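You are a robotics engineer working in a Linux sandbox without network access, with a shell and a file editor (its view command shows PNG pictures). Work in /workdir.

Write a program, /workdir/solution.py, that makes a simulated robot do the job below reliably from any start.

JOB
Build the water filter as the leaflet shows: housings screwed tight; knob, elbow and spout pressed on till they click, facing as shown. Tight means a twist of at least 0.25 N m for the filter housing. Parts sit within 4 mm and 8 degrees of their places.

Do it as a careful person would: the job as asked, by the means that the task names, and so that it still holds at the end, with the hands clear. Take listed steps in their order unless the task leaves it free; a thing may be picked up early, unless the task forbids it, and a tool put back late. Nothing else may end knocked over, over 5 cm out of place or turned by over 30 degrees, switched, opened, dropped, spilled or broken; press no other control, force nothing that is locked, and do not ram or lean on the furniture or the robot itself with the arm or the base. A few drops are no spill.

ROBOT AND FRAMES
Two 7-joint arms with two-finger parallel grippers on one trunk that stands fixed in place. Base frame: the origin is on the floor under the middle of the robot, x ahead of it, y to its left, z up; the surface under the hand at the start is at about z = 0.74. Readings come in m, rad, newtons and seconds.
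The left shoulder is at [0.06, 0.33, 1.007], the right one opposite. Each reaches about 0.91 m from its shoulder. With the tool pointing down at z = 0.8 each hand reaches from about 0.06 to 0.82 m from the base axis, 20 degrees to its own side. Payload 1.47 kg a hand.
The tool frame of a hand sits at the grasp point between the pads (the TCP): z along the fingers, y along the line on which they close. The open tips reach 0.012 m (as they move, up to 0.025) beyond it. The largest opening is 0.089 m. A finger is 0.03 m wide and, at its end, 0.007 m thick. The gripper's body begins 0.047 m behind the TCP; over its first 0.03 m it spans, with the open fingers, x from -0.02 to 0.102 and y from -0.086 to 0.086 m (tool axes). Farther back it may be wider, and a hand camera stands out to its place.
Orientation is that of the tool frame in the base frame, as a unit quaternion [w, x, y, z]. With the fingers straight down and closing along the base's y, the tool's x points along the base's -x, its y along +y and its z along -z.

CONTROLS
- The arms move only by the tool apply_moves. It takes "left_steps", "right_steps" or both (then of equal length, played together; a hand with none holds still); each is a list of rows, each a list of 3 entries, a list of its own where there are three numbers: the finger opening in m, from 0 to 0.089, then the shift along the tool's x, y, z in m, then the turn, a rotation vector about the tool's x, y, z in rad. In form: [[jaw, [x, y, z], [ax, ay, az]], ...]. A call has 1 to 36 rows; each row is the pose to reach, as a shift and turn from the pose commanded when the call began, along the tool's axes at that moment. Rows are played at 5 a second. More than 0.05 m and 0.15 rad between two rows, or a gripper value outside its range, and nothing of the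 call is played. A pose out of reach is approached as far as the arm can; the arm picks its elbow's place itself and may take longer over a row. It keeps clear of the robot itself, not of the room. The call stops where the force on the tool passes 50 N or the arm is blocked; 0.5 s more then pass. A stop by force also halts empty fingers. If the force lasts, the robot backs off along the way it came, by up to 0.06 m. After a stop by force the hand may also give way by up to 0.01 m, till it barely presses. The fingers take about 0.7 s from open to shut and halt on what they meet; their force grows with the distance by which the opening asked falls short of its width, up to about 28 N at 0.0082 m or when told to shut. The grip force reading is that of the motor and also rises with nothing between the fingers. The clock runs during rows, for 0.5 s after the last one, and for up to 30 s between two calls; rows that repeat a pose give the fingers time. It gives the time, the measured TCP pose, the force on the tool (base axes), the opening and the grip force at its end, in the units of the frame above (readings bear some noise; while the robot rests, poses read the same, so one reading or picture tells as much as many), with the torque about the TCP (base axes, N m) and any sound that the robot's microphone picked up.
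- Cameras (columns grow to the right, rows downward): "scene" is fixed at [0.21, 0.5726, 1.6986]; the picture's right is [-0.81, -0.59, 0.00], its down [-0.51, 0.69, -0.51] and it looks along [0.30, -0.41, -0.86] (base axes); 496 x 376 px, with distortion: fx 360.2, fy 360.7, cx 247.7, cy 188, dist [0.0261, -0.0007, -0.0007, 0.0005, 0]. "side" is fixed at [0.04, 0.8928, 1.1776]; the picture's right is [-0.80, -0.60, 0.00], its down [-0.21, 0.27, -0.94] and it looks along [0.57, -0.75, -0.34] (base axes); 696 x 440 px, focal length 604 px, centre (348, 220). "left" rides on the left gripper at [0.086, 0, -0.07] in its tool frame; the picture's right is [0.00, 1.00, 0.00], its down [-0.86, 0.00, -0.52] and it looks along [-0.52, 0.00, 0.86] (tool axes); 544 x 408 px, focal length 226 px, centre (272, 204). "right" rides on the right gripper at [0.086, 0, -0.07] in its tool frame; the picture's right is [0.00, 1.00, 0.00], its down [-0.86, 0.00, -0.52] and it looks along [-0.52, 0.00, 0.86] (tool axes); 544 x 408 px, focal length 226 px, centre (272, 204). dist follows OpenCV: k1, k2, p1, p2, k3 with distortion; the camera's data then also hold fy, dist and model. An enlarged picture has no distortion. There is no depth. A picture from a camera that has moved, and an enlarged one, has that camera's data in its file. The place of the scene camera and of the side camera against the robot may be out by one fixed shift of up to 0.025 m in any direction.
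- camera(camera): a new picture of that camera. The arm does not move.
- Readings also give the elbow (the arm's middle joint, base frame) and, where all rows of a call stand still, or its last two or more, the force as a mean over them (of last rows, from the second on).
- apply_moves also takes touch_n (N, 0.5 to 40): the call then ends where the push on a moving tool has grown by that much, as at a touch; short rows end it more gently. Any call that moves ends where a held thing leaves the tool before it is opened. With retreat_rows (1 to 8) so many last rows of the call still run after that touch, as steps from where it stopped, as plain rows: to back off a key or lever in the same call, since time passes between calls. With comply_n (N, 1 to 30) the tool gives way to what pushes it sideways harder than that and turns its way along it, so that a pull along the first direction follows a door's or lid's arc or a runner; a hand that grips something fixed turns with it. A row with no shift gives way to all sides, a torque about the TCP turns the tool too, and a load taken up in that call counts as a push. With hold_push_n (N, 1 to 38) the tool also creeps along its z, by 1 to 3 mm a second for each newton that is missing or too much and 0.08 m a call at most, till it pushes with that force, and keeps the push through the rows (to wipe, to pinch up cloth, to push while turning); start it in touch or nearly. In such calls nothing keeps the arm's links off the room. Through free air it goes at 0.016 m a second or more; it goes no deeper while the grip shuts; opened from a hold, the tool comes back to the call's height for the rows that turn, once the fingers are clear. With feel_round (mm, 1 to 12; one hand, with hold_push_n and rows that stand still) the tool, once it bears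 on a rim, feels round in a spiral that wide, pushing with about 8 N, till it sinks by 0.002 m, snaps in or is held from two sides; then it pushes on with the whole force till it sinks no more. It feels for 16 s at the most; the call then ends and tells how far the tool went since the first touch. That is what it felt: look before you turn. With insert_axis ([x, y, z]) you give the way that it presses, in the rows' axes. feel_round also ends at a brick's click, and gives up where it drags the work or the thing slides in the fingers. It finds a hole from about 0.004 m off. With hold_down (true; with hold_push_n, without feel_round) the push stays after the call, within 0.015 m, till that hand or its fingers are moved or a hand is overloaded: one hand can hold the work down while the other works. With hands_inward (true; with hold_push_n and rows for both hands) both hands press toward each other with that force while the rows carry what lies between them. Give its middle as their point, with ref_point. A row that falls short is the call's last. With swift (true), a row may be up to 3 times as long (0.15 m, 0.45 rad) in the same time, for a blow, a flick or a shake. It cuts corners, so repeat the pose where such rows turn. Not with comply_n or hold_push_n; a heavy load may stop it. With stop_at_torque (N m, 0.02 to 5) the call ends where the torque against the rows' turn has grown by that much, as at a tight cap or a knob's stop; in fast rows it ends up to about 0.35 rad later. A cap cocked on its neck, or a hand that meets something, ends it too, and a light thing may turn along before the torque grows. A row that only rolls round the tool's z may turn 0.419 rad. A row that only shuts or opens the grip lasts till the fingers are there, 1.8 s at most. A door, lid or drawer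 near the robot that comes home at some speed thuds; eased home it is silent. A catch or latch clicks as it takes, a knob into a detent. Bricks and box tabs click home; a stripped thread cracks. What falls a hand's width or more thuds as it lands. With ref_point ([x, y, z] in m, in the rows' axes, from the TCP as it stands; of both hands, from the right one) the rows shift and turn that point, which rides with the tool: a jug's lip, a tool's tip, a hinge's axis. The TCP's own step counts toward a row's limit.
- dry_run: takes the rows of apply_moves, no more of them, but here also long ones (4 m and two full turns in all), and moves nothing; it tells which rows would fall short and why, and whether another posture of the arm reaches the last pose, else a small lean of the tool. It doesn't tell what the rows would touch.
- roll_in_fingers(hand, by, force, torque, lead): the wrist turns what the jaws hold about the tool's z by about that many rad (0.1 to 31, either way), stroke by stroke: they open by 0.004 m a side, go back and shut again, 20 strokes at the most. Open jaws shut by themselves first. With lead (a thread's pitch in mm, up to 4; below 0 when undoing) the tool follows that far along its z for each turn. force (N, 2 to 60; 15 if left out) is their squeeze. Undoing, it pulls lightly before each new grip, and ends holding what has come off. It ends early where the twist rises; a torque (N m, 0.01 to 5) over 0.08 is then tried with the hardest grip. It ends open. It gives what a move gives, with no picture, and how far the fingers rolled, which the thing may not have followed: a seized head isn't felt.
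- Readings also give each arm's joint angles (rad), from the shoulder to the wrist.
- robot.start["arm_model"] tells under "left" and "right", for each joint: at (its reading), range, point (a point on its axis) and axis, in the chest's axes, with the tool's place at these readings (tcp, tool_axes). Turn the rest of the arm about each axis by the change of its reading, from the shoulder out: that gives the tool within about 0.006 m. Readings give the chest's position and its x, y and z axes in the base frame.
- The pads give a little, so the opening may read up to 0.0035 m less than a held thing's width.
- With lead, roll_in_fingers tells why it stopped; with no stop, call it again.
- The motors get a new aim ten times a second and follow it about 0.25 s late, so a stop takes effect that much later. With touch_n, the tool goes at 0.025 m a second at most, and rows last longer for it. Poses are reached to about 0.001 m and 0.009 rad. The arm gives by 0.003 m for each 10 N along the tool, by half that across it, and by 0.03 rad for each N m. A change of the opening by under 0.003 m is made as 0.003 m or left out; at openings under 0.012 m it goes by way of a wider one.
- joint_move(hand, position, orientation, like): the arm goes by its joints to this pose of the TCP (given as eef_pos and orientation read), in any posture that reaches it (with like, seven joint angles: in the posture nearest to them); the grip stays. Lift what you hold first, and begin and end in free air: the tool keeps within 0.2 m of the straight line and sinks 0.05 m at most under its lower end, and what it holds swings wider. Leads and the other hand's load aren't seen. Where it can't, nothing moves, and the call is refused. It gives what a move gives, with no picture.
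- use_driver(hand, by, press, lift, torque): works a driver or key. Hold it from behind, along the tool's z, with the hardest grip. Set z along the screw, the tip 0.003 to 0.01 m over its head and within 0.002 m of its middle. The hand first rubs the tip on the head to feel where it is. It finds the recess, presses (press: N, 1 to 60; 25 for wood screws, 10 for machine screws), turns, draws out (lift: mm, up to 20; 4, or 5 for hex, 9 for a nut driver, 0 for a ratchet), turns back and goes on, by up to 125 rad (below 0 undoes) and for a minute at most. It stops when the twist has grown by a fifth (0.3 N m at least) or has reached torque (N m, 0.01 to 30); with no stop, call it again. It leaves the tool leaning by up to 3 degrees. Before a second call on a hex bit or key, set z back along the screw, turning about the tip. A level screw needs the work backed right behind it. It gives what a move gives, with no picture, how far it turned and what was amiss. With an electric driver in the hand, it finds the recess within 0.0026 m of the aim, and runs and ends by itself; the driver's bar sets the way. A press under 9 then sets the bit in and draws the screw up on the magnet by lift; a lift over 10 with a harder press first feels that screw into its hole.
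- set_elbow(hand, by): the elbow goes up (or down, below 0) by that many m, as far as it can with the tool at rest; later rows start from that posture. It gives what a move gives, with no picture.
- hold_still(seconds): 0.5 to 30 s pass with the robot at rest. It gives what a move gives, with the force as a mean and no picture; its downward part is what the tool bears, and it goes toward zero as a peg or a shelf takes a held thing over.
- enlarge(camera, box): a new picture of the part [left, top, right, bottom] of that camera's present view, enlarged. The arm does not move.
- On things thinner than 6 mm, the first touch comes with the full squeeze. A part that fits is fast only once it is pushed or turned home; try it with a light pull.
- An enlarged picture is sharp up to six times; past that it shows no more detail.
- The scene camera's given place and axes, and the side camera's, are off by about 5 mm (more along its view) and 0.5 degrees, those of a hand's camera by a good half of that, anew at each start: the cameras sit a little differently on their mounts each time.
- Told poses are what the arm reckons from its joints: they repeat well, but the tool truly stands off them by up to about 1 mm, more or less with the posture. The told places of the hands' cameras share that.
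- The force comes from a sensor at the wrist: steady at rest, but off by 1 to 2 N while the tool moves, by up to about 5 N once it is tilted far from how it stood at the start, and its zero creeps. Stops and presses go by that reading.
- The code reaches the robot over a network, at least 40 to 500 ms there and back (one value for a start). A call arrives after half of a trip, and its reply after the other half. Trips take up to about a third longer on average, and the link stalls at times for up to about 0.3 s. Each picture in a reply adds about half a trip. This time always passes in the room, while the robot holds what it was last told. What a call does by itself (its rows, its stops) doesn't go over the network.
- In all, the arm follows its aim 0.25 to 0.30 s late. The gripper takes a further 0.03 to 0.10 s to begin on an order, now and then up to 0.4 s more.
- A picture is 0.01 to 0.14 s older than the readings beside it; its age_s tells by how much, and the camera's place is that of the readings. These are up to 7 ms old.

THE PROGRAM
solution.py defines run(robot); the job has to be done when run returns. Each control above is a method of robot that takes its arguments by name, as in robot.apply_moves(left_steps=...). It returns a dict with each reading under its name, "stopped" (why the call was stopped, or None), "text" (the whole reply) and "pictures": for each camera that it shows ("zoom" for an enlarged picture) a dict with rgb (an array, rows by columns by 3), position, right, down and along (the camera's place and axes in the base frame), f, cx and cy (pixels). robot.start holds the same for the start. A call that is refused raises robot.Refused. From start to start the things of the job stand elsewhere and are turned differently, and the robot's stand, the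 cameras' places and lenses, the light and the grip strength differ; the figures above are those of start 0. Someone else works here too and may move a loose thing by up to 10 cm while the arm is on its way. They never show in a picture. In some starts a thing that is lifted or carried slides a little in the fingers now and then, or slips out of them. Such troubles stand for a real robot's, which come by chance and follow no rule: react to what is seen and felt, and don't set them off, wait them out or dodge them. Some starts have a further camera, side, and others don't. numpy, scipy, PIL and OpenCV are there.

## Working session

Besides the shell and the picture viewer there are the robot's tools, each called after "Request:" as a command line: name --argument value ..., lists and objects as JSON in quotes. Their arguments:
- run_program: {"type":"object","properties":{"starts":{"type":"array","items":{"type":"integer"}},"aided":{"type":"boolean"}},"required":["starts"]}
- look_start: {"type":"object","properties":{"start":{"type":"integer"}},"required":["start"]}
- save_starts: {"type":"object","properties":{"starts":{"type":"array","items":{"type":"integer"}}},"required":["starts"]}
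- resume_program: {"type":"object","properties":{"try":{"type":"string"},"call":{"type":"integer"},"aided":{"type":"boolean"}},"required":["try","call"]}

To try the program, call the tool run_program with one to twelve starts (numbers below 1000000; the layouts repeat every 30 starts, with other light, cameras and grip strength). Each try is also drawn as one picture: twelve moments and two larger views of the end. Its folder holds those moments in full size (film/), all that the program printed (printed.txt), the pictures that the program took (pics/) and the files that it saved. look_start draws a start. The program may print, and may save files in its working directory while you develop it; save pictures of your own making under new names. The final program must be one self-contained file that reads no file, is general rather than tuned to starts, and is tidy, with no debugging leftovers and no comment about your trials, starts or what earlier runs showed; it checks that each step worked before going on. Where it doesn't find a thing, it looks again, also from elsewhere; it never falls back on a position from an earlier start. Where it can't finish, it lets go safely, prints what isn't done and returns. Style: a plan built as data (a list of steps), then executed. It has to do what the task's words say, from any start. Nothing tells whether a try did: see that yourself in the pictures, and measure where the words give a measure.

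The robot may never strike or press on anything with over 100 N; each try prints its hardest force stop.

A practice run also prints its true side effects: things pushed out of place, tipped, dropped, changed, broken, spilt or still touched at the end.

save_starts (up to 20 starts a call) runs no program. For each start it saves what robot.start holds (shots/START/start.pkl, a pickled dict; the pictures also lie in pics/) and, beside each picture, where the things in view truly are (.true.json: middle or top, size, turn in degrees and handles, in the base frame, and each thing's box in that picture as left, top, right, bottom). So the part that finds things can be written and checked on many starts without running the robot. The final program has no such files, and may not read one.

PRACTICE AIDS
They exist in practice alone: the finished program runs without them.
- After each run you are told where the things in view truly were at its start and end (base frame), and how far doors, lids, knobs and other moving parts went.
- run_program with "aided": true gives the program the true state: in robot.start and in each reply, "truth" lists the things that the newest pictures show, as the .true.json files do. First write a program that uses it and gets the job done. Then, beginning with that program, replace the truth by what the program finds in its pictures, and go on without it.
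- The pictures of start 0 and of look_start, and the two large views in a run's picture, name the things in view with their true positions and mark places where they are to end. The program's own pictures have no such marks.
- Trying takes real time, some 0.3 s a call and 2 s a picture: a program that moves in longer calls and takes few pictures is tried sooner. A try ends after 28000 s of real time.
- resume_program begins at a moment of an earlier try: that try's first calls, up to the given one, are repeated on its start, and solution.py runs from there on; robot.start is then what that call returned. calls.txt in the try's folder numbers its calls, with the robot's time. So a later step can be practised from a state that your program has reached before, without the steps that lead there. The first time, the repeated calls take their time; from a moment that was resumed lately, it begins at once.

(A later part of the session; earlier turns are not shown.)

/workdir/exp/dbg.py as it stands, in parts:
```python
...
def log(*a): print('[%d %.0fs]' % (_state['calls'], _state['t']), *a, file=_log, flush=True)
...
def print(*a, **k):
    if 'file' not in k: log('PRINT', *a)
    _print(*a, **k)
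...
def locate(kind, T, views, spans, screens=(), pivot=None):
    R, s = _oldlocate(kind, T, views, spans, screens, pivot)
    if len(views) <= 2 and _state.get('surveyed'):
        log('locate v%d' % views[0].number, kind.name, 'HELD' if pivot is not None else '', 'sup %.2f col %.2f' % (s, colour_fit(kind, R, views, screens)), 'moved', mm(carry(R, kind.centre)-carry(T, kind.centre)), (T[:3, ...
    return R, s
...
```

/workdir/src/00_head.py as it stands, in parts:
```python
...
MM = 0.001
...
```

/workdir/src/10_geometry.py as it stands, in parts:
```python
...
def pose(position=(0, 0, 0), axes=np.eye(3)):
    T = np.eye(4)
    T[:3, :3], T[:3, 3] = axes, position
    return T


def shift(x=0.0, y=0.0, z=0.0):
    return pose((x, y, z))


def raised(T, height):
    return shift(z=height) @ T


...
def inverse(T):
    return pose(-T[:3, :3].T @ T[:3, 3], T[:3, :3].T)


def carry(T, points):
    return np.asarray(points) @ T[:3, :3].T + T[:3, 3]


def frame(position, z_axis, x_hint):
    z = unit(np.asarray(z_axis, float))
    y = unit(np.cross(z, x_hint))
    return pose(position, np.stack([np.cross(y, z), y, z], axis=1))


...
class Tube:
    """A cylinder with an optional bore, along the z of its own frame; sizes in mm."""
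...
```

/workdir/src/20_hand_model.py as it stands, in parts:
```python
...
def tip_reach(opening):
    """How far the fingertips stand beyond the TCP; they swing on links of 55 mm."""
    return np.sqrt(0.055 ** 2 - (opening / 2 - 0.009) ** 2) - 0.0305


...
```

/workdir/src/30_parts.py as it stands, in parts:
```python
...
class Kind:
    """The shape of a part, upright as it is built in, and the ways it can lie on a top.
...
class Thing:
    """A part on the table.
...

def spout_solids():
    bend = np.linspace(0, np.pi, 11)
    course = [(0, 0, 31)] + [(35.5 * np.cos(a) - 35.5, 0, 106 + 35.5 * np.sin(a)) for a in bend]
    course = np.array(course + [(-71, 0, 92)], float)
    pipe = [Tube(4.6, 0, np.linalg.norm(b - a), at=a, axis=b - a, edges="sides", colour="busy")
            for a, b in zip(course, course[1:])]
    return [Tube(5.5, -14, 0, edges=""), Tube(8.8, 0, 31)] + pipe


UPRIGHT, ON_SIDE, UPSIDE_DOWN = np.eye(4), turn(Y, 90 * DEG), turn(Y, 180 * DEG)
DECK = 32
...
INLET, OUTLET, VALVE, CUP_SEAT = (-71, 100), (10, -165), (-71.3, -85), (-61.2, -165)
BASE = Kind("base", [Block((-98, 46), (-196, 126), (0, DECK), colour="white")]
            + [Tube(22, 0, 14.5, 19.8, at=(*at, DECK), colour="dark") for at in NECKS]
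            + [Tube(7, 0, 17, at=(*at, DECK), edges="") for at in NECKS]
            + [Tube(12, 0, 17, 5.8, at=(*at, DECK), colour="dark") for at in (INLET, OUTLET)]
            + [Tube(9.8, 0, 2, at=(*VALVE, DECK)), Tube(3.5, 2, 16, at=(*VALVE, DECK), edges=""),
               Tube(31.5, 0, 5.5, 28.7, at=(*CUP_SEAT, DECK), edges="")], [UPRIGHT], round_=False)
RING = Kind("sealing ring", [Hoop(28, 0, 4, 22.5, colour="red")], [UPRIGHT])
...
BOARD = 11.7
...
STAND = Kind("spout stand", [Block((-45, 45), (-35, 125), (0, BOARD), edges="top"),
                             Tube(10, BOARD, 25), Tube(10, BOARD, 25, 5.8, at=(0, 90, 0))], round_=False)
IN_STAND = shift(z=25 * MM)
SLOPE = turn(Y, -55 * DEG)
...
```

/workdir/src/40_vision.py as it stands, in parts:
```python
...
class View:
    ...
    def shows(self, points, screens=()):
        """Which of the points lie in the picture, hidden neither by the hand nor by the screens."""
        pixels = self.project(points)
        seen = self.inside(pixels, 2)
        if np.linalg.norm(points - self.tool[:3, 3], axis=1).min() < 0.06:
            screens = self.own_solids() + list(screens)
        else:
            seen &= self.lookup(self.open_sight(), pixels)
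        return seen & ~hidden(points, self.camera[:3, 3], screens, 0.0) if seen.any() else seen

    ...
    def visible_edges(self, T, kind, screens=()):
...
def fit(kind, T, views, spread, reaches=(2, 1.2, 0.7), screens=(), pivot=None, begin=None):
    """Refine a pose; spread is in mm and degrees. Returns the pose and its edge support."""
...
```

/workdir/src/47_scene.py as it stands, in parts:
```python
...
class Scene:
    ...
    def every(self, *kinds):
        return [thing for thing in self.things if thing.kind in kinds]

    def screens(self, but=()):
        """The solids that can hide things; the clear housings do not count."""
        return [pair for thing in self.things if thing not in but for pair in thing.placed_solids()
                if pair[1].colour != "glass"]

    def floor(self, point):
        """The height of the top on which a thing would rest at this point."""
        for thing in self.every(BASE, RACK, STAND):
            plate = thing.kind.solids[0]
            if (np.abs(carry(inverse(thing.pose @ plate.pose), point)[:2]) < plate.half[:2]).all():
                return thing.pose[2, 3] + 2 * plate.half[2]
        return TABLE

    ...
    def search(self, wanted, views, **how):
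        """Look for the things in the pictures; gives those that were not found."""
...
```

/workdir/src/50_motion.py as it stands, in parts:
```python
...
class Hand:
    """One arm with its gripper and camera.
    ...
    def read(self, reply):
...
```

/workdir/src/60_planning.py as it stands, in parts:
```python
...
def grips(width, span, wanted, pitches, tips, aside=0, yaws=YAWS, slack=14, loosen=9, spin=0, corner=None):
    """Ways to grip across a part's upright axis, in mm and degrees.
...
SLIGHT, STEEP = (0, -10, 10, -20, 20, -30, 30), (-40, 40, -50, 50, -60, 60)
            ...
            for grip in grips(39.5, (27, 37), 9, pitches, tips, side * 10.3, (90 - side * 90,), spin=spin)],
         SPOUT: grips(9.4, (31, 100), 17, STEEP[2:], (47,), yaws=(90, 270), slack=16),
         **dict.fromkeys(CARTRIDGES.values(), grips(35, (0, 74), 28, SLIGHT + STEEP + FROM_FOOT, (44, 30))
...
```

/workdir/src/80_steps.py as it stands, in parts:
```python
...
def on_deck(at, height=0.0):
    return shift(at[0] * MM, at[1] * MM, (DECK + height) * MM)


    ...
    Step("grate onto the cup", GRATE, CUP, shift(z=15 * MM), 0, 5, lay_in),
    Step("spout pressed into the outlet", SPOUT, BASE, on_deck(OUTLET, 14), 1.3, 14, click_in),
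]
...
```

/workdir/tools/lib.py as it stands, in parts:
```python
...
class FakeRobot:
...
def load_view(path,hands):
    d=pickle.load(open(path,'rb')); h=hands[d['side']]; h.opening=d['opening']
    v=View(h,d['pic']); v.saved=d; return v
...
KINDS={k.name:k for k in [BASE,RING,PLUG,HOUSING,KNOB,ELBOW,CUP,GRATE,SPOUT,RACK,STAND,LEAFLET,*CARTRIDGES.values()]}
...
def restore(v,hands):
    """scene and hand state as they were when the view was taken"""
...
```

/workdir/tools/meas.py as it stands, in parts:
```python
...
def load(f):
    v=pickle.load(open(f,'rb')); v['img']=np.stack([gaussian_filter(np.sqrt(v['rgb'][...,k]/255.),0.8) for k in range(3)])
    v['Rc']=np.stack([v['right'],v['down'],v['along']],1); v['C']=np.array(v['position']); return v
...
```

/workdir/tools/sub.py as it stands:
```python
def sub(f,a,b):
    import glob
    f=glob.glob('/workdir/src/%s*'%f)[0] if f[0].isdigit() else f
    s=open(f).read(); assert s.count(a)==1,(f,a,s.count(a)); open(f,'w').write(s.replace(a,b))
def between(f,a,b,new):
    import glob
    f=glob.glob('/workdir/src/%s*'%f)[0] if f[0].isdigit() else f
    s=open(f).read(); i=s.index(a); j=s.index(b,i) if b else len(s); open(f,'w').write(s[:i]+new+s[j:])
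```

```bash
cd /workdir; cat tools/sub.py; cat tools/evalheld.py; cat tools/build.sh; grep -h "LOWERED" runs/019_start*/log.txt | awk '{$1="";$2="";print}' | grep -v "ring" | awk '{k=$2" "$3; print}' | sort | awk '{printf "%s;", substr($0,11)} NR%5==0{print ""}' | tr -s ' ' | cut -c1-260
```

```text
def sub(f,a,b):
    import glob
    f=glob.glob('/workdir/src/%s*'%f)[0] if f[0].isdigit() else f
    s=open(f).read(); assert s.count(a)==1,(f,a,s.count(a)); open(f,'w').write(s.replace(a,b))
def between(f,a,b,new):
    import glob
    f=glob.glob('/workdir/src/%s*'%f)[0] if f[0].isdigit() else f
    s=open(f).read(); i=s.index(a); j=s.index(b,i) if b else len(s); open(f,'w').write(s[:i]+new+s[j:])
exec(open('/workdir/tools/lib.py').read())
import collections
rng=np.random.default_rng(0)
def truth_err(d,kind,T):
    c=carry(T,kind.centre); ts=[t for t in d['truth'] or [] if t['name']==kind.name]
    if not ts: return np.zeros(3),0
    t=min(ts,key=lambda t:np.linalg.norm(t['centre']-c)); return (t['centre']-c)/MM-(0.4,0.6,0.4), t['tilt']
def mine(hand,view):
    kind,T=hand.held.kind,view.tool@hand.hold
    pads=view.tool@shift(z=tip_reach(hand.opening)-0.01)
    sway=3 if kind is RING else 1
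    spin=0.7 if kind.round else 3
    near,s1=fit(kind,T,[view],(3,sway,0,0.7,3,spin),(3,2,1.2,0.7),pivot=pads)
    far=locate(kind,T,[view],(12,0,12,0,12,0),pivot=pads)[0]
    far,s2=fit(kind,far,[view],(3,sway,3,0.7,3,spin),pivot=pads)
    return near,s1,far,s2
for run in sys.argv[2:]:
  for dirn in sorted(glob.glob(f'/workdir/runs/{run}_start*')):
    n=int(dirn.split('start')[1]); r=FakeRobot(n); hands={s:Hand(r,s) for s in ('left','right')}
    for f in sorted(glob.glob(dirn+'/v*.pkl')):
        d=pickle.load(open(f,'rb'))
        if not d['held'] or not any(k in d['held'] for k in sys.argv[1].split(',')): continue
        v=load_view(f,hands); restore(v,hands); h=v.hand; kind=KINDS[d['held']]
        h.hold=d['hold']; h.held=Thing(kind,v.tool@h.hold)
        near,s1,far,s2=mine(h,v)
        e=lambda T:truth_err(d,kind,T)[0].round(0).astype(int).tolist()
        h.hold=nudge(np.array([rng.uniform(-8,8)*MM,0,rng.uniform(-8,8)*MM,0,0,0]))@shift(z=.012)@turn(Y,rng.uniform(-6,6)*DEG)@shift(z=-.012)@h.hold
        n2,t1,f2,t2=mine(h,v)
        print(n,f[-7:-4],kind.name[-7:],'prior',e(v.tool@d['hold']),'near %.2f'%s1,e(near),'far %.2f'%s2,e(far),'| near %.2f'%t1,e(n2),'far %.2f'%t2,e(f2))
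#!/bin/bash
# usage: build.sh [extra files...]  -> solution.py
cd /workdir; cat src/*.py "$@" > solution.py; python3 -m py_compile solution.py && rm -rf __pycache__
black cartridge True [ 0.1 0.1 -0. ];black cartridge True [-0.2 -0.3 -0.2];black cartridge True [-0.9 0.1 -0.1];black cartridge True [-1.1 -0.2 0.1];black cartridge True [-1.9 0.8 0.7];
black cartridge True [-2.1 -0.5 -0. ];black cartridge True [-2.2 1.1 0.6];black cartridge True [-2.3 -1.5 -1.1];black cartridge True [0.3 0.5 0.5];black cartridge True [0.4 0.3 0.2];
black cartridge True [1. 0.5 0.3];black cartridge True [1.4 0.6 0.5];blue cartridge True [ 0. -0.2 1.4];blue cartridge True [ 0.3 -0.1 -0.4];blue cartridge True [ 0.3 0.1 -0.1];
blue cartridge True [ 0.4 -0.4 0.3];blue cartridge True [-0. 0.1 0.9];blue cartridge True [-0.1 0.1 -0.1];blue cartridge True [-0.2 -0. -0. ];blue cartridge True [-0.3 0.4 0.1];
blue cartridge True [-0.6 1.6 -0. ];blue cartridge True [-0.7 0.5 -0.9];blue cartridge True [-0.8 0.3 0.5];blue cartridge True [-1.5 0.6 0.6];drip cup True [ 0.6 -0.3 1.6];
drip cup True [-0.3 -0.1 0.2];drip cup True [-2. 0.4 0.7];drip cup True [0.3 0.4 1.6];drip grate True [ 0.2 -0.3 -0.5];drip grate True [ 0.3 -0. -0.1];
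drip grate True [-0.3 -0.5 -0.4];drip grate True [1. 0.2 1. ];end plug True [ 0. -0. 0.1];end plug True [ 0.2 -0.4 0.4];end plug True [ 0.2 0. -1.1];
end plug True [ 0.2 0.4 -1.1];end plug True [ 0.2 0.6 -1. ];end plug True [ 0.2 0.9 -0.9];end plug True [ 0.3 -0.1 -1.5];end plug True [ 0.3 -0.4 2.2];
end plug True [ 0.3 0.4 -2. ];end plug True [ 0.4 0. -1.2];end plug True [ 0.7 0.7 -0.6];end plug True [ 0.7 0.7 -1.4];end plug True [-0. 0.5 -2.2];
end plug True [-0. 0.7 -0.6];end plug True [-0.1 -0.3 0.5];end plug True [-0.1 0.1 0.2];end plug True [-0.2 -0. -0.6];end plug True [-0.2 -0. 0.6];
end plug True [-0.4 -0.1 -0.1];end plug True [-0.4 0. 0.3];end plug True [-0.4 0.1 -0.3];end plug True [-0.6 -0.3 1.1];end plug True [-0.8 -0.5 0.8];
end plug True [-0.9 4.4 0.7];end plug True [-1.4 2.9 2.6];end plug True [-2.6 -0. 4.9];end plug True [0.1 0.3 0.3];end plug True [0.2 0.2 0.6];
end plug True [0.2 0.5 0.3];end plug True [0.3 0.1 0.5];end plug True [0.7 0.7 3.2];end plug True [0.8 0.3 0.4];end plug True [1. 0. 2.2];
end plug True [1. 0.3 4. ];filter housing True [ 0. -0.3 -1.2];filter housing True [ 0. 0.2 -0.6];filter housing True [ 0.1 -0.1 -1.8];filter housing True [ 0.1 -0.2 0.1];
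filter housing True [ 0.1 -0.7 0.2];filter housing True [ 0.1 0.2 -1.3];filter housing True [ 0.2 -0.1 0.7];filter housing True [ 0.3 -0.1 -0.2];filter housing True [ 0.3 -0.5 0.1];
filter housing True [ 0.4 0.3 -0.7];filter housing True [ 0.6 -0. -0.5];filter housing True [ 0.6 -0.2 -0.6];filter housing True [ 0.6 -0.3 -2. ];filter housing True [ 0.7 -0.5 1.1];
filter housing True [ 0.7 0.8 -1.4];filter housing True [ 0.8 0.6 -0.3];filter housing True [ 1.1 1.3 -2.2];filter housing True [-0. 1. -3.1];filter housing True [-0.1 -0.4 0.8];
filter housing True [-0.1 0.9 -2.1];filter housing True [-0.2 -0. 0.2];filter housing True [-0.2 1. -2.9];filter housing True [-0.2 1.3 -2.8];filter housing True [-0.2 1.4 -3.8];
filter housing True [-0.3 0.1 -0.5];filter housing True [-0.3 0.5 -2. ];filter housing True [-0.4 -0.4 -0. ];filter housing True [-0.4 0.1 0.7];filter housing True [-0.4 0.4 -4.3];
filter housing True [-0.4 1.3 -3. ];filter housing True [-0.5 -0.2 -2. ];filter housing True [-0.5 0.1 -1.6];filter housing True [-0.5 1.2 -1.9];filter housing True [-0.6 -0. 0. ];
filter housing True [-0.6 -0.3 -2.3];filter housing True [-0.6 -0.5 -2. ];filter housing True [-0.6 -0.6 -1.3];filter housing True [-0.6 -0.8 -2.2];filter housing True [-0.7 -0.2 -2.3];
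filter housing True [-0.7 -0.2 13.7];filter housing True [-0.7 1.1 -2.1];filter housing True [-0.7 1.2 -4.4];filter housing True [-0.8 -1. -1.8];filter housing True [-1.2 1.2 -2.3];
filter housing True [-1.3 -0.1 -1.2];filter housing True [-1.6 0.2 -1.9];filter housing True [0.1 0.6 0.5];filter housing True [0.2 0.1 0.3];filter housing True [0.2 0.2 0.8];
filter housing True [0.2 0.7 0.7];filter housing True [0.3 0.6 0.1];filter housing True [0.5 0. 0.3];filter housing True [0.5 0.2 1.4];filter housing True [0.5 0.4 0.9];
filter housing True [0.6 0.1 0.2];filter housing True [0.9 0.3 0.2];inlet elbow True [ 0.7 -0.7 -0.6];inlet elbow True [ 0.8 -0.5 -0.2];inlet elbow True [ 1.1 1.4 -1.2];
inlet elbow True [ 2.2 -0.8 0.3];inlet elbow True [-0.4 -0.4 0.2];inlet elbow True [-0.4 0.7 -0.9];inlet elbow True [-0.6 3. 8.1];inlet elbow True [-0.8 0.5 0.2];
inlet elbow True [-1.3 0.6 -0. ];inlet elbow True [-1.7 -0.5 -0.4];inlet elbow True [-2. -1.5 -0.1];inlet elbow True [-3.4 0.3 0.5];inlet elbow True [-6.7 -0.5 -2.3];
inlet elbow True [0.1 0.6 1.6];spout False [-0.3 0.2 14.7];spout True [ 0.1 -1.4 5. ];spout True [ 4. -3.2 -0.3];spout True [ 4.8 -3.3 1.6];
spout True [-0.5 -1.5 0.4];tap knob True [ 0.1 -0. -0.4];tap knob True [-0.4 0.3 -0.6];tap knob True [-0.5 -0.6 -0.5];tap knob True [-0.9 0.2 -0.2];
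tap knob True [-1.3 0.2 -0.7];tap knob True [-1.6 -1. -0.6];tap knob True [-2.1 0.1 -0.5];tap knob True [-3.9 1.2 -0.7];white cartridge True [ 0. 0.7 -0.1];
white cartridge True [ 0.4 -0.1 -0.2];white cartridge True [ 0.4 0.2 -0. ];white cartridge True [ 0.4 1.8 -0.1];white cartridge True [-0.4 0.6 -0.1];white cartridge True [-0.7 0.8 -0.1];
white cartridge True [-0.8 0.1 -0.4];white cartridge True [-0.9 1. -0.2];white cartridge True [-1.2 -1. 0.1];white cartridge True [-2.4 -2.4 -0.7];white cartridge True [-2.4 0. 0.2];
white cartridge True [0.2 0. 0.1];
```

```bash
cd /workdir; cat > tools/evalport.py <<'EOF'
exec(open('/workdir/tools/lib.py').read())
import re
def cases(run,kinds):
    for dirn in sorted(glob.glob(f'/workdir/runs/{run}_start*')):
        n=int(dirn.split('start')[1]); L=open(dirn+'/log.txt').read().split('\n'); last=None; to=None
        for i,l in enumerate(L):
            m=re.search(r'TAKE .* to \[(.*)\]',l)
            if m: to=np.array(m[1].split(),float); start=np.array(re.search(r'TAKE \[(.*?)\]',l)[1].split(),float)
            m=re.search(r'held v(\d+) (.*?) (True|False)',l)
            if m: last=(int(m[1]),m[2],i)
            m=re.search(r'LOWERED (.*?) (True|False) \[(.*)\]',l)
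            if m and last and any(k in m[1] for k in kinds):
                felt=any('first touch' in x for x in L[last[2]:i])
                tool=np.array(re.search(r'\[(.*?)\]',L[i-1].split(' . ')[1])[1].split(),float)
                yield n,dirn,last[0],m[1],m[2]=='True',np.array(m[3].split(),float),felt,to,tool
                last=None
def local_kind(seat_local):
    sol=[s for s in BASE.solids[1:] if np.linalg.norm((s.pose[:3,3]-seat_local)[:2])<0.005]
    return sol
if __name__=='__main__':
  for n,dirn,k,name,ok,off,felt,to,tool in cases(sys.argv[1],sys.argv[2].split(',')):
    hands={s:Hand(FakeRobot(n),s) for s in ('left','right')}
    v=load_view(f'{dirn}/v{k:03d}.pkl',hands); S=restore(v,hands); d=v.saved; base=S.every(BASE)[0]
    if S.floor(to)<0.76: continue
    kind=KINDS[name]; held=Thing(kind,v.tool@d['hold'])
    loc=carry(inverse(base.pose),to); sol=local_kind(loc)
    if not sol: continue
    K=Kind('port',sol); screens=[p for p in S.screens([base])]
    T,s=locate(K,base.pose,[v],(5,5,0,0,0,0),screens)
    T2,s2=locate(BASE,base.pose,[v],(5,5,0,0,0,0),screens)
    m=v.visible_edges(T,K,screens)
    print(n,k,name[:9],v.hand.side[0],'ok' if ok else 'NO','felt' if felt else '    ','needed',off[:2],'port',((T-base.pose)[:2,3]/MM).round(1),'%.2f n%d'%(s,len(m.points)),'base',((T2-base.pose)[:2,3]/MM).round(1),'%.2f'%s2)
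EOF
python3 tools/evalport.py 019 knob,elbow,spout,cup,cartridge
```

```text
10 33 white car l ok felt needed [-0.4  0.6] port [0.2 0.6] 0.62 n132 base [0.3 0.8] 0.65
10 36 black car l ok      needed [1.  0.5] port [0.1 0. ] 0.67 n135 base [0.3 0. ] 0.63
10 39 blue cart l ok felt needed [-0.8  0.3] port [-0.4  1.4] 0.56 n133 base [-0.6  1.1] 0.62
10 63 tap knob r ok felt needed [-0.5 -0.6] port [ 0.2 -1. ] 0.85 n57 base [ 0.2 -0.9] 0.56
10 67 inlet elb r ok      needed [0.1 0.6] port [1.2 0.6] 0.59 n108 base [1.2 0.6] 0.51
10 69 inlet elb r ok felt needed [ 0.7 -0.7] port [-1.2 -0.1] 0.82 n115 base [-1.2 -0. ] 0.65Traceback (most recent call last):
  File "/workdir/tools/evalport.py", line 29, in <module>
    T,s=locate(K,base.pose,[v],(5,5,0,0,0,0),screens)
        ~~~~~~^^^^^^^^^^^^^^^^^^^^^^^^^^^^^^^^^^^^^^^
  File "src", line 616, in locate
  File "src", line 589, in sweep
  File "src", line 589, in <genexpr>
  File "src", line 512, in visible_edges
  File "src", line 493, in shows
    return umr_minimum(a, axis, None, out, keepdims, initial, where)
ValueError: zero-size array to reduction operation minimum which has no identity
```

```bash
cd /workdir; python3 - <<'EOF'
exec(open('tools/sub.py').read())
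sub('40',"axis=1).min() < 0.06:","axis=1).min(initial=1) < 0.06:")
EOF
python3 tools/evalport.py 019 knob,elbow,spout,cup,cartridge
```

```text
10 33 white car l ok felt needed [-0.4  0.6] port [0.2 0.6] 0.62 n132 base [0.3 0.8] 0.65
10 36 black car l ok      needed [1.  0.5] port [0.1 0. ] 0.67 n135 base [0.3 0. ] 0.63
10 39 blue cart l ok felt needed [-0.8  0.3] port [-0.4  1.4] 0.56 n133 base [-0.6  1.1] 0.62
10 63 tap knob r ok felt needed [-0.5 -0.6] port [ 0.2 -1. ] 0.85 n57 base [ 0.2 -0.9] 0.56
10 67 inlet elb r ok      needed [0.1 0.6] port [1.2 0.6] 0.59 n108 base [1.2 0.6] 0.51
10 69 inlet elb r ok felt needed [ 0.7 -0.7] port [-1.2 -0.1] 0.82 n115 base [-1.2 -0. ] 0.65
10 72 drip cup l ok      needed [ 0.6 -0.3] port [0. 0.] 0.00 n0 base [-2.1  0.5] 0.98
10 79 spout r ok felt needed [ 4.  -3.2] port [-1.4 -1. ] 0.59 n76 base [-1.3 -1.5] 0.68
11 37 white car l ok felt needed [-2.4  0. ] port [0.1 0.8] 0.64 n130 base [-0.2  0.2] 0.53
11 40 black car l ok      needed [0.3 0.5] port [-0.5 -0.4] 0.62 n124 base [-0.2  1.1] 0.61
11 43 blue cart l ok felt needed [-0.3  0.4] port [-0.2  0.2] 0.62 n133 base [-0.1  1. ] 0.62
11 75 tap knob r ok felt needed [-3.9  1.2] port [-1.6  0.1] 0.86 n58 base [-1.6 -0.6] 0.52
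11 77 inlet elb r ok felt needed [-6.7 -0.5] port [2.5 0.7] 0.55 n109 base [3.  0.8] 0.50
11 79 inlet elb l ok felt needed [1.1 1.4] port [0.7 0.3] 0.72 n111 base [0.7 0.3] 0.72
11 84 inlet elb l ok felt needed [-0.6  3. ] port [0.9 0.1] 0.72 n112 base [0.9 0.1] 0.72
12 29 white car l ok      needed [0.4 0.2] port [0.2 0.6] 0.68 n120 base [-0.1  0.1] 0.64
12 36 black car l ok felt needed [-2.3 -1.5] port [-1.8 -0. ] 0.78 n42 base [ 0.3 -0.2] 0.61
12 39 blue cart l ok      needed [0.3 0.1] port [0.3 1.1] 0.67 n120 base [0.2 1.1] 0.63
13 35 white car l ok felt needed [0.4 1.8] port [-0.1  1.4] 0.74 n118 base [-0.2  1.4] 0.59
13 42 black car l ok felt needed [1.4 0.6] port [-0.1  1.5] 0.55 n153 base [-0.2  1.7] 0.55
13 45 blue cart l ok felt needed [-1.5  0.6] port [0.1 1.2] 0.71 n113 base [-0.2  0.9] 0.65
13 69 tap knob l ok felt needed [-0.4  0.3] port [-0.2  0.6] 0.78 n58 base [-0.2  0.7] 0.69
14 35 white car l ok felt needed [-1.2 -1. ] port [0.1 0.9] 0.76 n116 base [-0.1  0.6] 0.59
14 38 black car l ok felt needed [-2.1 -0.5] port [-0.3 -0.3] 0.67 n133 base [-0.2 -0.2] 0.68
14 41 blue cart l ok      needed [ 0.3 -0.1] port [0.8 0.6] 0.69 n105 base [0.2 0.6] 0.58
15 31 white car l ok felt needed [-2.4 -2.4] port [0.3 0.1] 0.74 n116 base [0.3 0. ] 0.61
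15 34 black car l ok felt needed [-1.1 -0.2] port [-0.1  0.5] 0.74 n112 base [-0.1  0.5] 0.59
15 41 blue cart l ok felt needed [-0.7  0.5] port [-0.5 -0.1] 0.57 n118 base [0.2 0.5] 0.53
16 31 white car l ok      needed [ 0.4 -0.1] port [2.3 1.2] 0.62 n113 base [0.7 0.1] 0.65
16 34 black car l ok      needed [0.4 0.3] port [0.3 0.9] 0.77 n122 base [0.1 0.8] 0.58
16 37 blue cart l ok      needed [-0.2 -0. ] port [-0.4 -0.5] 0.59 n112 base [0.4 1. ] 0.64
16 65 tap knob r ok felt needed [-1.6 -1. ] port [ 0.4 -0.7] 0.83 n58 base [ 0.3 -0.8] 0.59
16 67 inlet elb r ok felt needed [-2.  -1.5] port [-3.7 -2.3] 0.56 n108 base [-3.8 -2.3] 0.43
16 69 inlet elb l ok felt needed [-1.7 -0.5] port [-1.  -1.7] 0.74 n111 base [-1.  -1.7] 0.74
16 72 drip cup l ok felt needed [-2.   0.4] port [0. 0.] 0.00 n0 base [ 4.7 -4.4] 0.54
16 79 spout r NO felt needed [-0.3  0.2] port [-3.1 -1.2] 0.63 n75 base [-3.1 -0.6] 0.75
16 80 spout r ok felt needed [ 4.8 -3.3] port [-2.9 -0.8] 0.69 n72 base [-2.9 -0.8] 0.73
17 37 white car l ok felt needed [-0.8  0.1] port [-0.6 -0.2] 0.69 n121 base [ 0.3 -0.4] 0.60
17 40 black car l ok      needed [0.1 0.1] port [0.1 1.1] 0.74 n136 base [0. 1.] 0.59
17 43 blue cart l ok felt needed [-0.1  0.1] port [-0.1 -0.1] 0.64 n134 base [0.  0.2] 0.58
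17 65 tap knob l ok felt needed [-2.1  0.1] port [0.5 1.1] 0.84 n58 base [0.5 1.2] 0.70
17 67 inlet elb l ok felt needed [-0.8  0.5] port [-0.2  1.1] 0.61 n108 base [-0.2  1.1] 0.49
17 69 inlet elb l ok felt needed [-0.4  0.7] port [ 0.  -0.1] 0.72 n72 base [-0.  -0.1] 0.46
17 72 drip cup l ok      needed [-0.3 -0.1] port [0. 0.] 0.00 n0 base [ 5.  -2.9] 0.43
17 79 spout r ok felt needed [ 0.1 -1.4] port [-1.   0.2] 0.63 n75 base [-1.   0.1] 0.72
18 37 white car l ok felt needed [-0.9  1. ] port [0.  1.2] 0.64 n135 base [-0.1 -0. ] 0.59
18 40 black car l ok felt needed [-2.2  1.1] port [0.5 1. ] 0.63 n136 base [0.5 0.9] 0.54
18 43 blue cart l ok felt needed [-0.6  1.6] port [0.3 0.4] 0.59 n137 base [0.4 0.6] 0.60
18 73 tap knob r ok      needed [ 0.1 -0. ] port [-0.2 -0. ] 0.88 n41 base [-1.   1.5] 0.42
18 75 inlet elb l ok felt needed [-0.4 -0.4] port [-0.   0.2] 0.62 n108 base [-0.1  0.2] 0.60
18 77 inlet elb l ok felt needed [-1.3  0.6] port [0.6 0.7] 0.64 n112 base [0.6 0.7] 0.64
18 80 drip cup l ok felt needed [0.3 0.4] port [0. 0.] 0.00 n0 base [ 2.7 -2. ] 0.32
18 87 spout r ok felt needed [-0.5 -1.5] port [-1.5 -0.3] 0.59 n75 base [-1.5 -0.3] 0.57
19 33 white car l ok      needed [0.2 0. ] port [-0.  -0.2] 0.64 n133 base [-0.   0.1] 0.65
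19 36 black car l ok felt needed [-0.2 -0.3] port [-0.6  0.2] 0.69 n115 base [-0.2 -0.2] 0.60
19 39 blue cart l ok      needed [ 0.  -0.2] port [ 0.1 -0.5] 0.60 n118 base [0.2 0.1] 0.73
19 63 tap knob r ok felt needed [-1.3  0.2] port [ 0.7 -0.4] 0.84 n58 base [ 0.7 -0.5] 0.58
30 49 white car l ok felt needed [-0.7  0.8] port [-1.4  0.7] 0.74 n121 base [-1.4 -0.5] 0.57
30 52 black car l ok felt needed [-0.9  0.1] port [-1.7 -0.2] 0.58 n132 base [-1.5 -0.3] 0.56
30 59 blue cart l ok      needed [-0.   0.1] port [0. 0.] 0.00 n0 base [-1.  -0.5] 0.57
34 33 white car l ok felt needed [0.  0.7] port [-0.3  0.1] 0.57 n120 base [-0.1  0. ] 0.49
34 36 black car l ok felt needed [-1.9  0.8] port [-0.6  0.6] 0.64 n123 base [-0.7  0.5] 0.62
34 39 blue cart l ok      needed [ 0.4 -0.4] port [-0.7  0.9] 0.64 n121 base [-1.   0.4] 0.47
34 63 tap knob r ok felt needed [-0.9  0.2] port [-0.  -0.7] 0.75 n58 base [-0.  -0.8] 0.50
34 66 inlet elb l ok felt needed [ 2.2 -0.8] port [0.2 1.5] 0.41 n109 base [0.3 1.5] 0.36
34 68 inlet elb l ok felt needed [-3.4  0.3] port [0.1 0.3] 0.74 n109 base [0.2 0.3] 0.48
```

```bash
cd /workdir; python3 - <<'EOF'
import re,glob
for f in sorted(glob.glob('runs/01[79]_start*/log.txt')):
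    L=open(f).read().split('\n')
    for i,l in enumerate(L):
        if 'LOWERED' in l and any(k in l for k in ('elbow','spout','knob')) and 'first touch' in L[i-1]:
            z=lambda s:float(re.search(r'\. . \[(.*?)\]',s)[1].split()[2])
            F=lambda s:re.search(r'F \[(.*?)\]',s)[1]
            t=lambda s:int(re.search(r' (\d+)s\]',s)[1])
            print(f[5:16],l.split('LOWERED')[1][:48],'| sank %.1f'%((z(L[i-2])-z(L[i-1]))*1000),'F0',F(L[i-2]),'F1',F(L[i-1]),'t',t(L[i-1])-t(L[i-2]),re.search(r'first touch: (.*)',L[i-1])[1][:30], 'bears' if 'bears' in L[i-1] else L[i-1].split('J7')[1][5:50])
EOF
```

```text
017_start1/  tap knob True [-0.9  0.2 -0. ] | sank 8.2 F0 -0.3  0.2 -0.3 F1 -0.9  0.   1.7 t 4 [-0.001, 0.0002, -0.0084] bears
017_start1/  inlet elbow True [-0.9 -0.  -0. ] | sank 12.6 F0 -0.8 -0.1 -0.4 F1 -0.5 -0.1  0.5 t 4 [-0.001, -0.0004, -0.0124] bears
017_start1/  spout True [3.2 5.9 0.4] | sank 5.1 F0  0.8  0.3 -0.8 F1 -2.1 -0.3  0.6 t 11 [0.003, 0.0061, -0.0038] bears
017_start2/  inlet elbow True [-0.   0.7  0. ] | sank 13.1 F0 -0.2  0.3 -0.6 F1 -0.2  0.4  1.1 t 4 [-0.0005, 0.0005, -0.0128] bears
017_start2/  inlet elbow True [0.2 1.3 0.1] | sank 12.6 F0 -0.3  0.3 -1.2 F1 -0.7  0.3  0.2 t 4 [-0.0005, 0.0009, -0.0127] bears
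017_start2/  spout True [-0.1 -0.1 -1.5] | sank 15.2 F0 -1.2  0.2 -0.4 F1 -1.2  1.7  6.6 t 18 [-0.0003, -0.0003, -0.003]  the right tool went since the first touch: [
019_start10  tap knob True [-0.5 -0.6 -0.5] | sank 8.5 F0  0.4 -0.7  0.4 F1  0.3 -0.5  1.5 t 3 [-0.0005, -0.0004, -0.0084] bears
019_start10  inlet elbow True [ 0.7 -0.7 -0.6] | sank 11.7 F0  0.3 -0.6  0.2 F1 -1.7  9.1  9.3 t 18 [0.0003, -0.0013, 0.0001]   the right tool went since the first touch: 
019_start10  spout True [ 4.  -3.2 -0.3] | sank 16.5 F0  0.4 -0.9  0.9 F1  0.4 -1.2  1.  t 9 [0.0032, -0.0032, -0.0162] bears
019_start11  tap knob True [-3.9  1.2 -0.7] | sank 10.7 F0 -0.1  0.3  0.8 F1 0.  0.2 1.2 t 6 [-0.0041, 0.0009, -0.0109] bears
019_start11  inlet elbow True [-6.7 -0.5 -2.3] | sank 15.2 F0 1.8 0.5 2.9 F1 1.8 1.  3.  t 7 [-0.0065, -0.0005, -0.0151] bears
019_start11  inlet elbow True [ 1.1  1.4 -1.2] | sank 10.9 F0  0.4  0.6 -0.8 F1  0.6 -0.5  0.9 t 7 [0.0001, 0.0006, -0.0001] bears
019_start11  inlet elbow True [-0.6  3.   8.1] | sank 5.8 F0  0.3 -0.2  0.  F1 3.2 4.7 9.3 t 17 [-0.002, 0.0028, -0.0057]  the left tool went since the first touch: [-
019_start13  tap knob True [-0.4  0.3 -0.6] | sank 9.0 F0 0.3 0.1 0.  F1 0.6 0.  0.4 t 3 [-0.0004, 0.0011, -0.0092] bears
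019_start16  tap knob True [-1.6 -1.  -0.6] | sank 8.2 F0 -0.2 -0.1 -0.3 F1  3.  15.4  3.3 t 18 [-0.0014, -0.0012, -0.0001]   the right tool went since the first touch: 
019_start16  inlet elbow True [-2.  -1.5 -0.1] | sank 13.9 F0 -0.9  0.  -0.1 F1 -0.3  0.   1.2 t 5 [-0.0021, -0.0011, -0.0137] bears
019_start16  inlet elbow True [-1.7 -0.5 -0.4] | sank 13.8 F0 -1.1 -0.9  1.  F1  0.  -0.9  1.3 t 4 [-0.0018, -0.0005, -0.0141] bears
019_start16  spout False [-0.3  0.2 14.7] | sank 1.4 F0 -0.3  0.6  0.  F1 1.4 1.6 7.3 t 17 [-0.0006, 0.0001, -0.0011]  the right tool went since the first touch: [
019_start16  spout True [ 4.8 -3.3  1.6] | sank 15.8 F0 -0.5  0.6  0.1 F1 -0.6 -0.2  1.  t 9 [0.0044, -0.0036, -0.0157] bears
019_start17  tap knob True [-2.1  0.1 -0.5] | sank 9.2 F0  0.  -0.3  0.1 F1 -0.3 -0.8  1.7 t 4 [-0.0013, 0.0005, -0.0089] bears
019_start17  inlet elbow True [-0.8  0.5  0.2] | sank 12.9 F0 -0.2  0.  -0.2 F1 -0.4  0.   1.8 t 3 [-0.0013, 0.0005, -0.0128] bears
019_start17  inlet elbow True [-0.4  0.7 -0.9] | sank 13.4 F0 -0.1 -0.2  0.  F1  0.  -0.3  0.9 t 3 [-0.0014, 0.0007, -0.0133] bears
019_start17  spout True [ 0.1 -1.4  5. ] | sank 13.2 F0  0.2 -0.1 -1.1 F1 -0.2 -0.2  1.3 t 3 [-0.0006, -0.0005, -0.0128] bears
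019_start18  inlet elbow True [-0.4 -0.4  0.2] | sank 12.8 F0 -1.1 -0.3  0.4 F1 -1.   0.5  1.8 t 3 [-0.0006, -0.0002, -0.0126] bears
019_start18  inlet elbow True [-1.3  0.6 -0. ] | sank 13.3 F0 -1.6  0.1  0.1 F1 -0.7 -0.6  0.6 t 3 [-0.0016, 0.0007, -0.0133] bears
019_start18  spout True [-0.5 -1.5  0.4] | sank 13.3 F0  1.6 -1.1  0.5 F1  1.1 -0.6  1.4 t 3 [-0.001, -0.0001, -0.0124] bears
019_start19  tap knob True [-1.3  0.2 -0.7] | sank 8.3 F0 -0.1 -0.5  0.2 F1 -3.2 -1.4 12.1 t 18 [-0.001, -0.0004, -0.0005]   the right tool went since the first touch: 
019_start34  tap knob True [-0.9  0.2 -0.2] | sank 9.0 F0 -0.1  0.  -0.2 F1 0.5 0.6 1.2 t 5 [-0.0014, -0.0002, -0.0093] bears
019_start34  inlet elbow True [ 2.2 -0.8  0.3] | sank 12.5 F0  1.5 -0.2  1.5 F1 -3.5 10.6  7.6 t 19 [0.0015, -0.0009, -0.0002]  the left tool went since the first touch: [0
019_start34  inlet elbow True [-3.4  0.3  0.5] | sank 11.5 F0 0.4 0.7 0.7 F1 13.8  0.4  3.7 t 18 [-0.0041, 0.0003, 0.0003]  the left tool went since the first touch: [-
```

```bash
cd /workdir; cp -r src /tmp/src_019; python3 - <<'EOF'
exec(open('tools/sub.py').read())
between('30','def spout_solids','UPRIGHT, ON_SIDE','''def spout_solids():
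    bend = np.linspace(0, np.pi, 11)
    course = [(0, 0, 30)] + [(35.5 * np.cos(a) - 35.5, 0, 103 + 35.5 * np.sin(a)) for a in bend]
    course = np.array(course + [(-71, 0, 89)], float)
    pipe = [Tube(4.6, 0, np.linalg.norm(b - a), at=a, axis=b - a, edges="sides", colour="busy")
            for a, b in zip(course, course[1:])]
    return [Tube(5.5, -16, 0, edges="foot sides"), Tube(8.8, 0, 30)] + pipe


''')
sub('30','Tube(10, BOARD, 25), Tube(10, BOARD, 25, 5.8, at=(0, 90, 0))]','Tube(10, BOARD, 28), Tube(10, BOARD, 28, 5.8, at=(0, 90, 0))]')
sub('30','IN_STAND = shift(z=25 * MM)','IN_STAND = shift(z=28 * MM)')
sub('60','SPOUT: grips(9.4, (31, 100), 17, STEEP[2:], (47,), yaws=(90, 270), slack=16)','SPOUT: grips(9.4, (30, 97), 17, STEEP[2:], (45,), yaws=(90, 270), slack=16)')
sub('80','on_deck(OUTLET, 14), 1.3, 14,','on_deck(OUTLET, 17), 1.3, 16,')
EOF
cat > tools/evalheld2.py <<'EOF'
exec(open('/workdir/tools/lib.py').read())
import collections,re
def truth_err(d,kind,T):
    c=carry(T,kind.centre); ts=[t for t in d['truth'] or [] if t['name']==kind.name]
    if not ts: return np.zeros(3),0
    t=min(ts,key=lambda t:np.linalg.norm(t['centre']-c)); return (t['centre']-c)/MM-(0.1,0.4,0.2), t['tilt']
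def hyps(hand,view):
    kind,T=hand.held.kind,view.tool@hand.hold
    pads=view.tool@shift(z=tip_reach(hand.opening)-0.01)
    sway=3 if kind is RING else 1
    spin=0.7 if kind.round else 3
    near,s1=fit(kind,T,[view],(3,sway,0,0.7,3,spin),(3,2,1.2,0.7),pivot=pads)
    plumb=frame(pads[:3,3],-Z,np.cross(pads[:3,1],-Z))
    far=locate(kind,raised(T,-0.01),[view],(0,0,11,0,10,0),pivot=plumb)[0]
    far,s2=fit(kind,far,[view],(0,sway,3,0.7,3,spin),pivot=plumb)
    free,s3=fit(kind,far,[view],(3,sway,3,0.7,3,spin),pivot=plumb)
    return [(T,0),(near,s1),(far,s2),(free,s3)]
out=[]
for run in sys.argv[1:]:
  for dirn in sorted(glob.glob(f'/workdir/runs/{run}_start*')):
    n=int(dirn.split('start')[1]); r=FakeRobot(n); hands={s:Hand(r,s) for s in ('left','right')}
    for k in re.findall(r'held v(\d+)',open(dirn+'/log.txt').read()):
        f=f'{dirn}/v{int(k):03d}.pkl'; v=load_view(f,hands); d=v.saved
        if d['held']=='spout': continue
        restore(v,hands); h=v.hand; kind=KINDS[d['held']]
        h.hold=d['hold']; h.held=Thing(kind,v.tool@h.hold)
        H=hyps(h,v)
        out.append(dict(run=run,n=n,k=int(k),kind=kind.name,tool=v.tool,T=[t for t,s in H],s=[s for t,s in H],err=[truth_err(d,kind,t)[0] for t,s in H],tilt=truth_err(d,kind,H[0][0])[1]))
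pickle.dump(out,open('/tmp/held2.pkl','wb')); print(len(out))
EOF
time python3 tools/evalheld2.py 017 019
python3 - <<'EOF'
import pickle,numpy as np
np.set_printoptions(precision=1,suppress=True,linewidth=200)
o=pickle.load(open('/tmp/held2.pkl','rb'))
for r in o:
    e=r['err']
    if np.linalg.norm(e[0])>2.2 or np.linalg.norm(e[1][:2])>2:
        print(r['run'],r['n'],r['k'],r['kind'][-7:],'lean%2d'%np.degrees(np.arccos(-r['tool'][2,2])),'t%d'%r['tilt'],'prior',e[0],'| near %.2f'%r['s'][1],e[1],'| slid %.2f'%r['s'][2],e[2],'| free %.2f'%r['s'][3],e[3])
EOF
```

```text
330
017 1 20 ng ring lean20 t4 prior [-1.4  0.5  0.9] | near 1.00 [-2.2 -0.1 -0.5] | slid 0.87 [-2.   0.2 -0.3] | free 0.99 [-2.2 -0.2 -0.7]
017 1 49 nd plug lean10 t1 prior [-2.4  0.3  0.4] | near 0.84 [-2.6  0.5  0.3] | slid 0.82 [-1.3  0.   2.1] | free 0.87 [-1.7  0.2  1.5]
017 1 56 housing lean29 t0 prior [-1.6 -0.1 -1.8] | near 0.62 [-1.9 -0.9 -1.5] | slid 0.67 [-1.5 -0.5 -0.7] | free 0.75 [-1.  -0.3 -0.4]
017 1 74 p grate lean10 t0 prior [-2.2  0.4  0.6] | near 0.81 [-1.6  0.4  0.7] | slid 0.93 [-1.9  0.4  0.3] | free 0.99 [-2.2  0.4 -0.3]
017 2 27 ng ring lean20 t15 prior [-4.4 -2.1 -4.2] | near 0.54 [-5.2 -2.5 -4.6] | slid 0.50 [-3.4 -2.   7. ] | free 0.48 [-3.5 -2.   6.8]
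017 3 23 ng ring lean20 t13 prior [-3.7 -3.  -5.1] | near 0.39 [-5.1 -2.8 -5.4] | slid 0.38 [-4.  -3.2 14.6] | free 0.39 [-3.8 -3.1 14.6]
017 3 24 ng ring lean28 t10 prior [-0.   0.1  4.9] | near 0.73 [0.2 0.7 5.7] | slid 0.80 [0.2 1.2 6.9] | free 0.80 [0.2 1.4 7.4]
017 3 25 ng ring lean27 t6 prior [0.2 0.2 7.6] | near 0.90 [0.4 0.9 6. ] | slid 0.85 [0.4 0.4 4.6] | free 0.91 [0.3 0.4 4.6]
017 3 49 nd plug lean 0 t0 prior [ 1.1  0.7 -2.2] | near 0.60 [ 2.4  2.  -2.3] | slid 0.71 [ 0.2 -0.2  1.4] | free 0.70 [0.7 0.3 0.8]
real	1m19.087s
user	1m13.284s
sys	0m3.002s
<stdin>:7: RuntimeWarning: invalid value encountered in arccos
Traceback (most recent call last):
  File "<stdin>", line 7, in <module>
ValueError: cannot convert float NaN to integer
```

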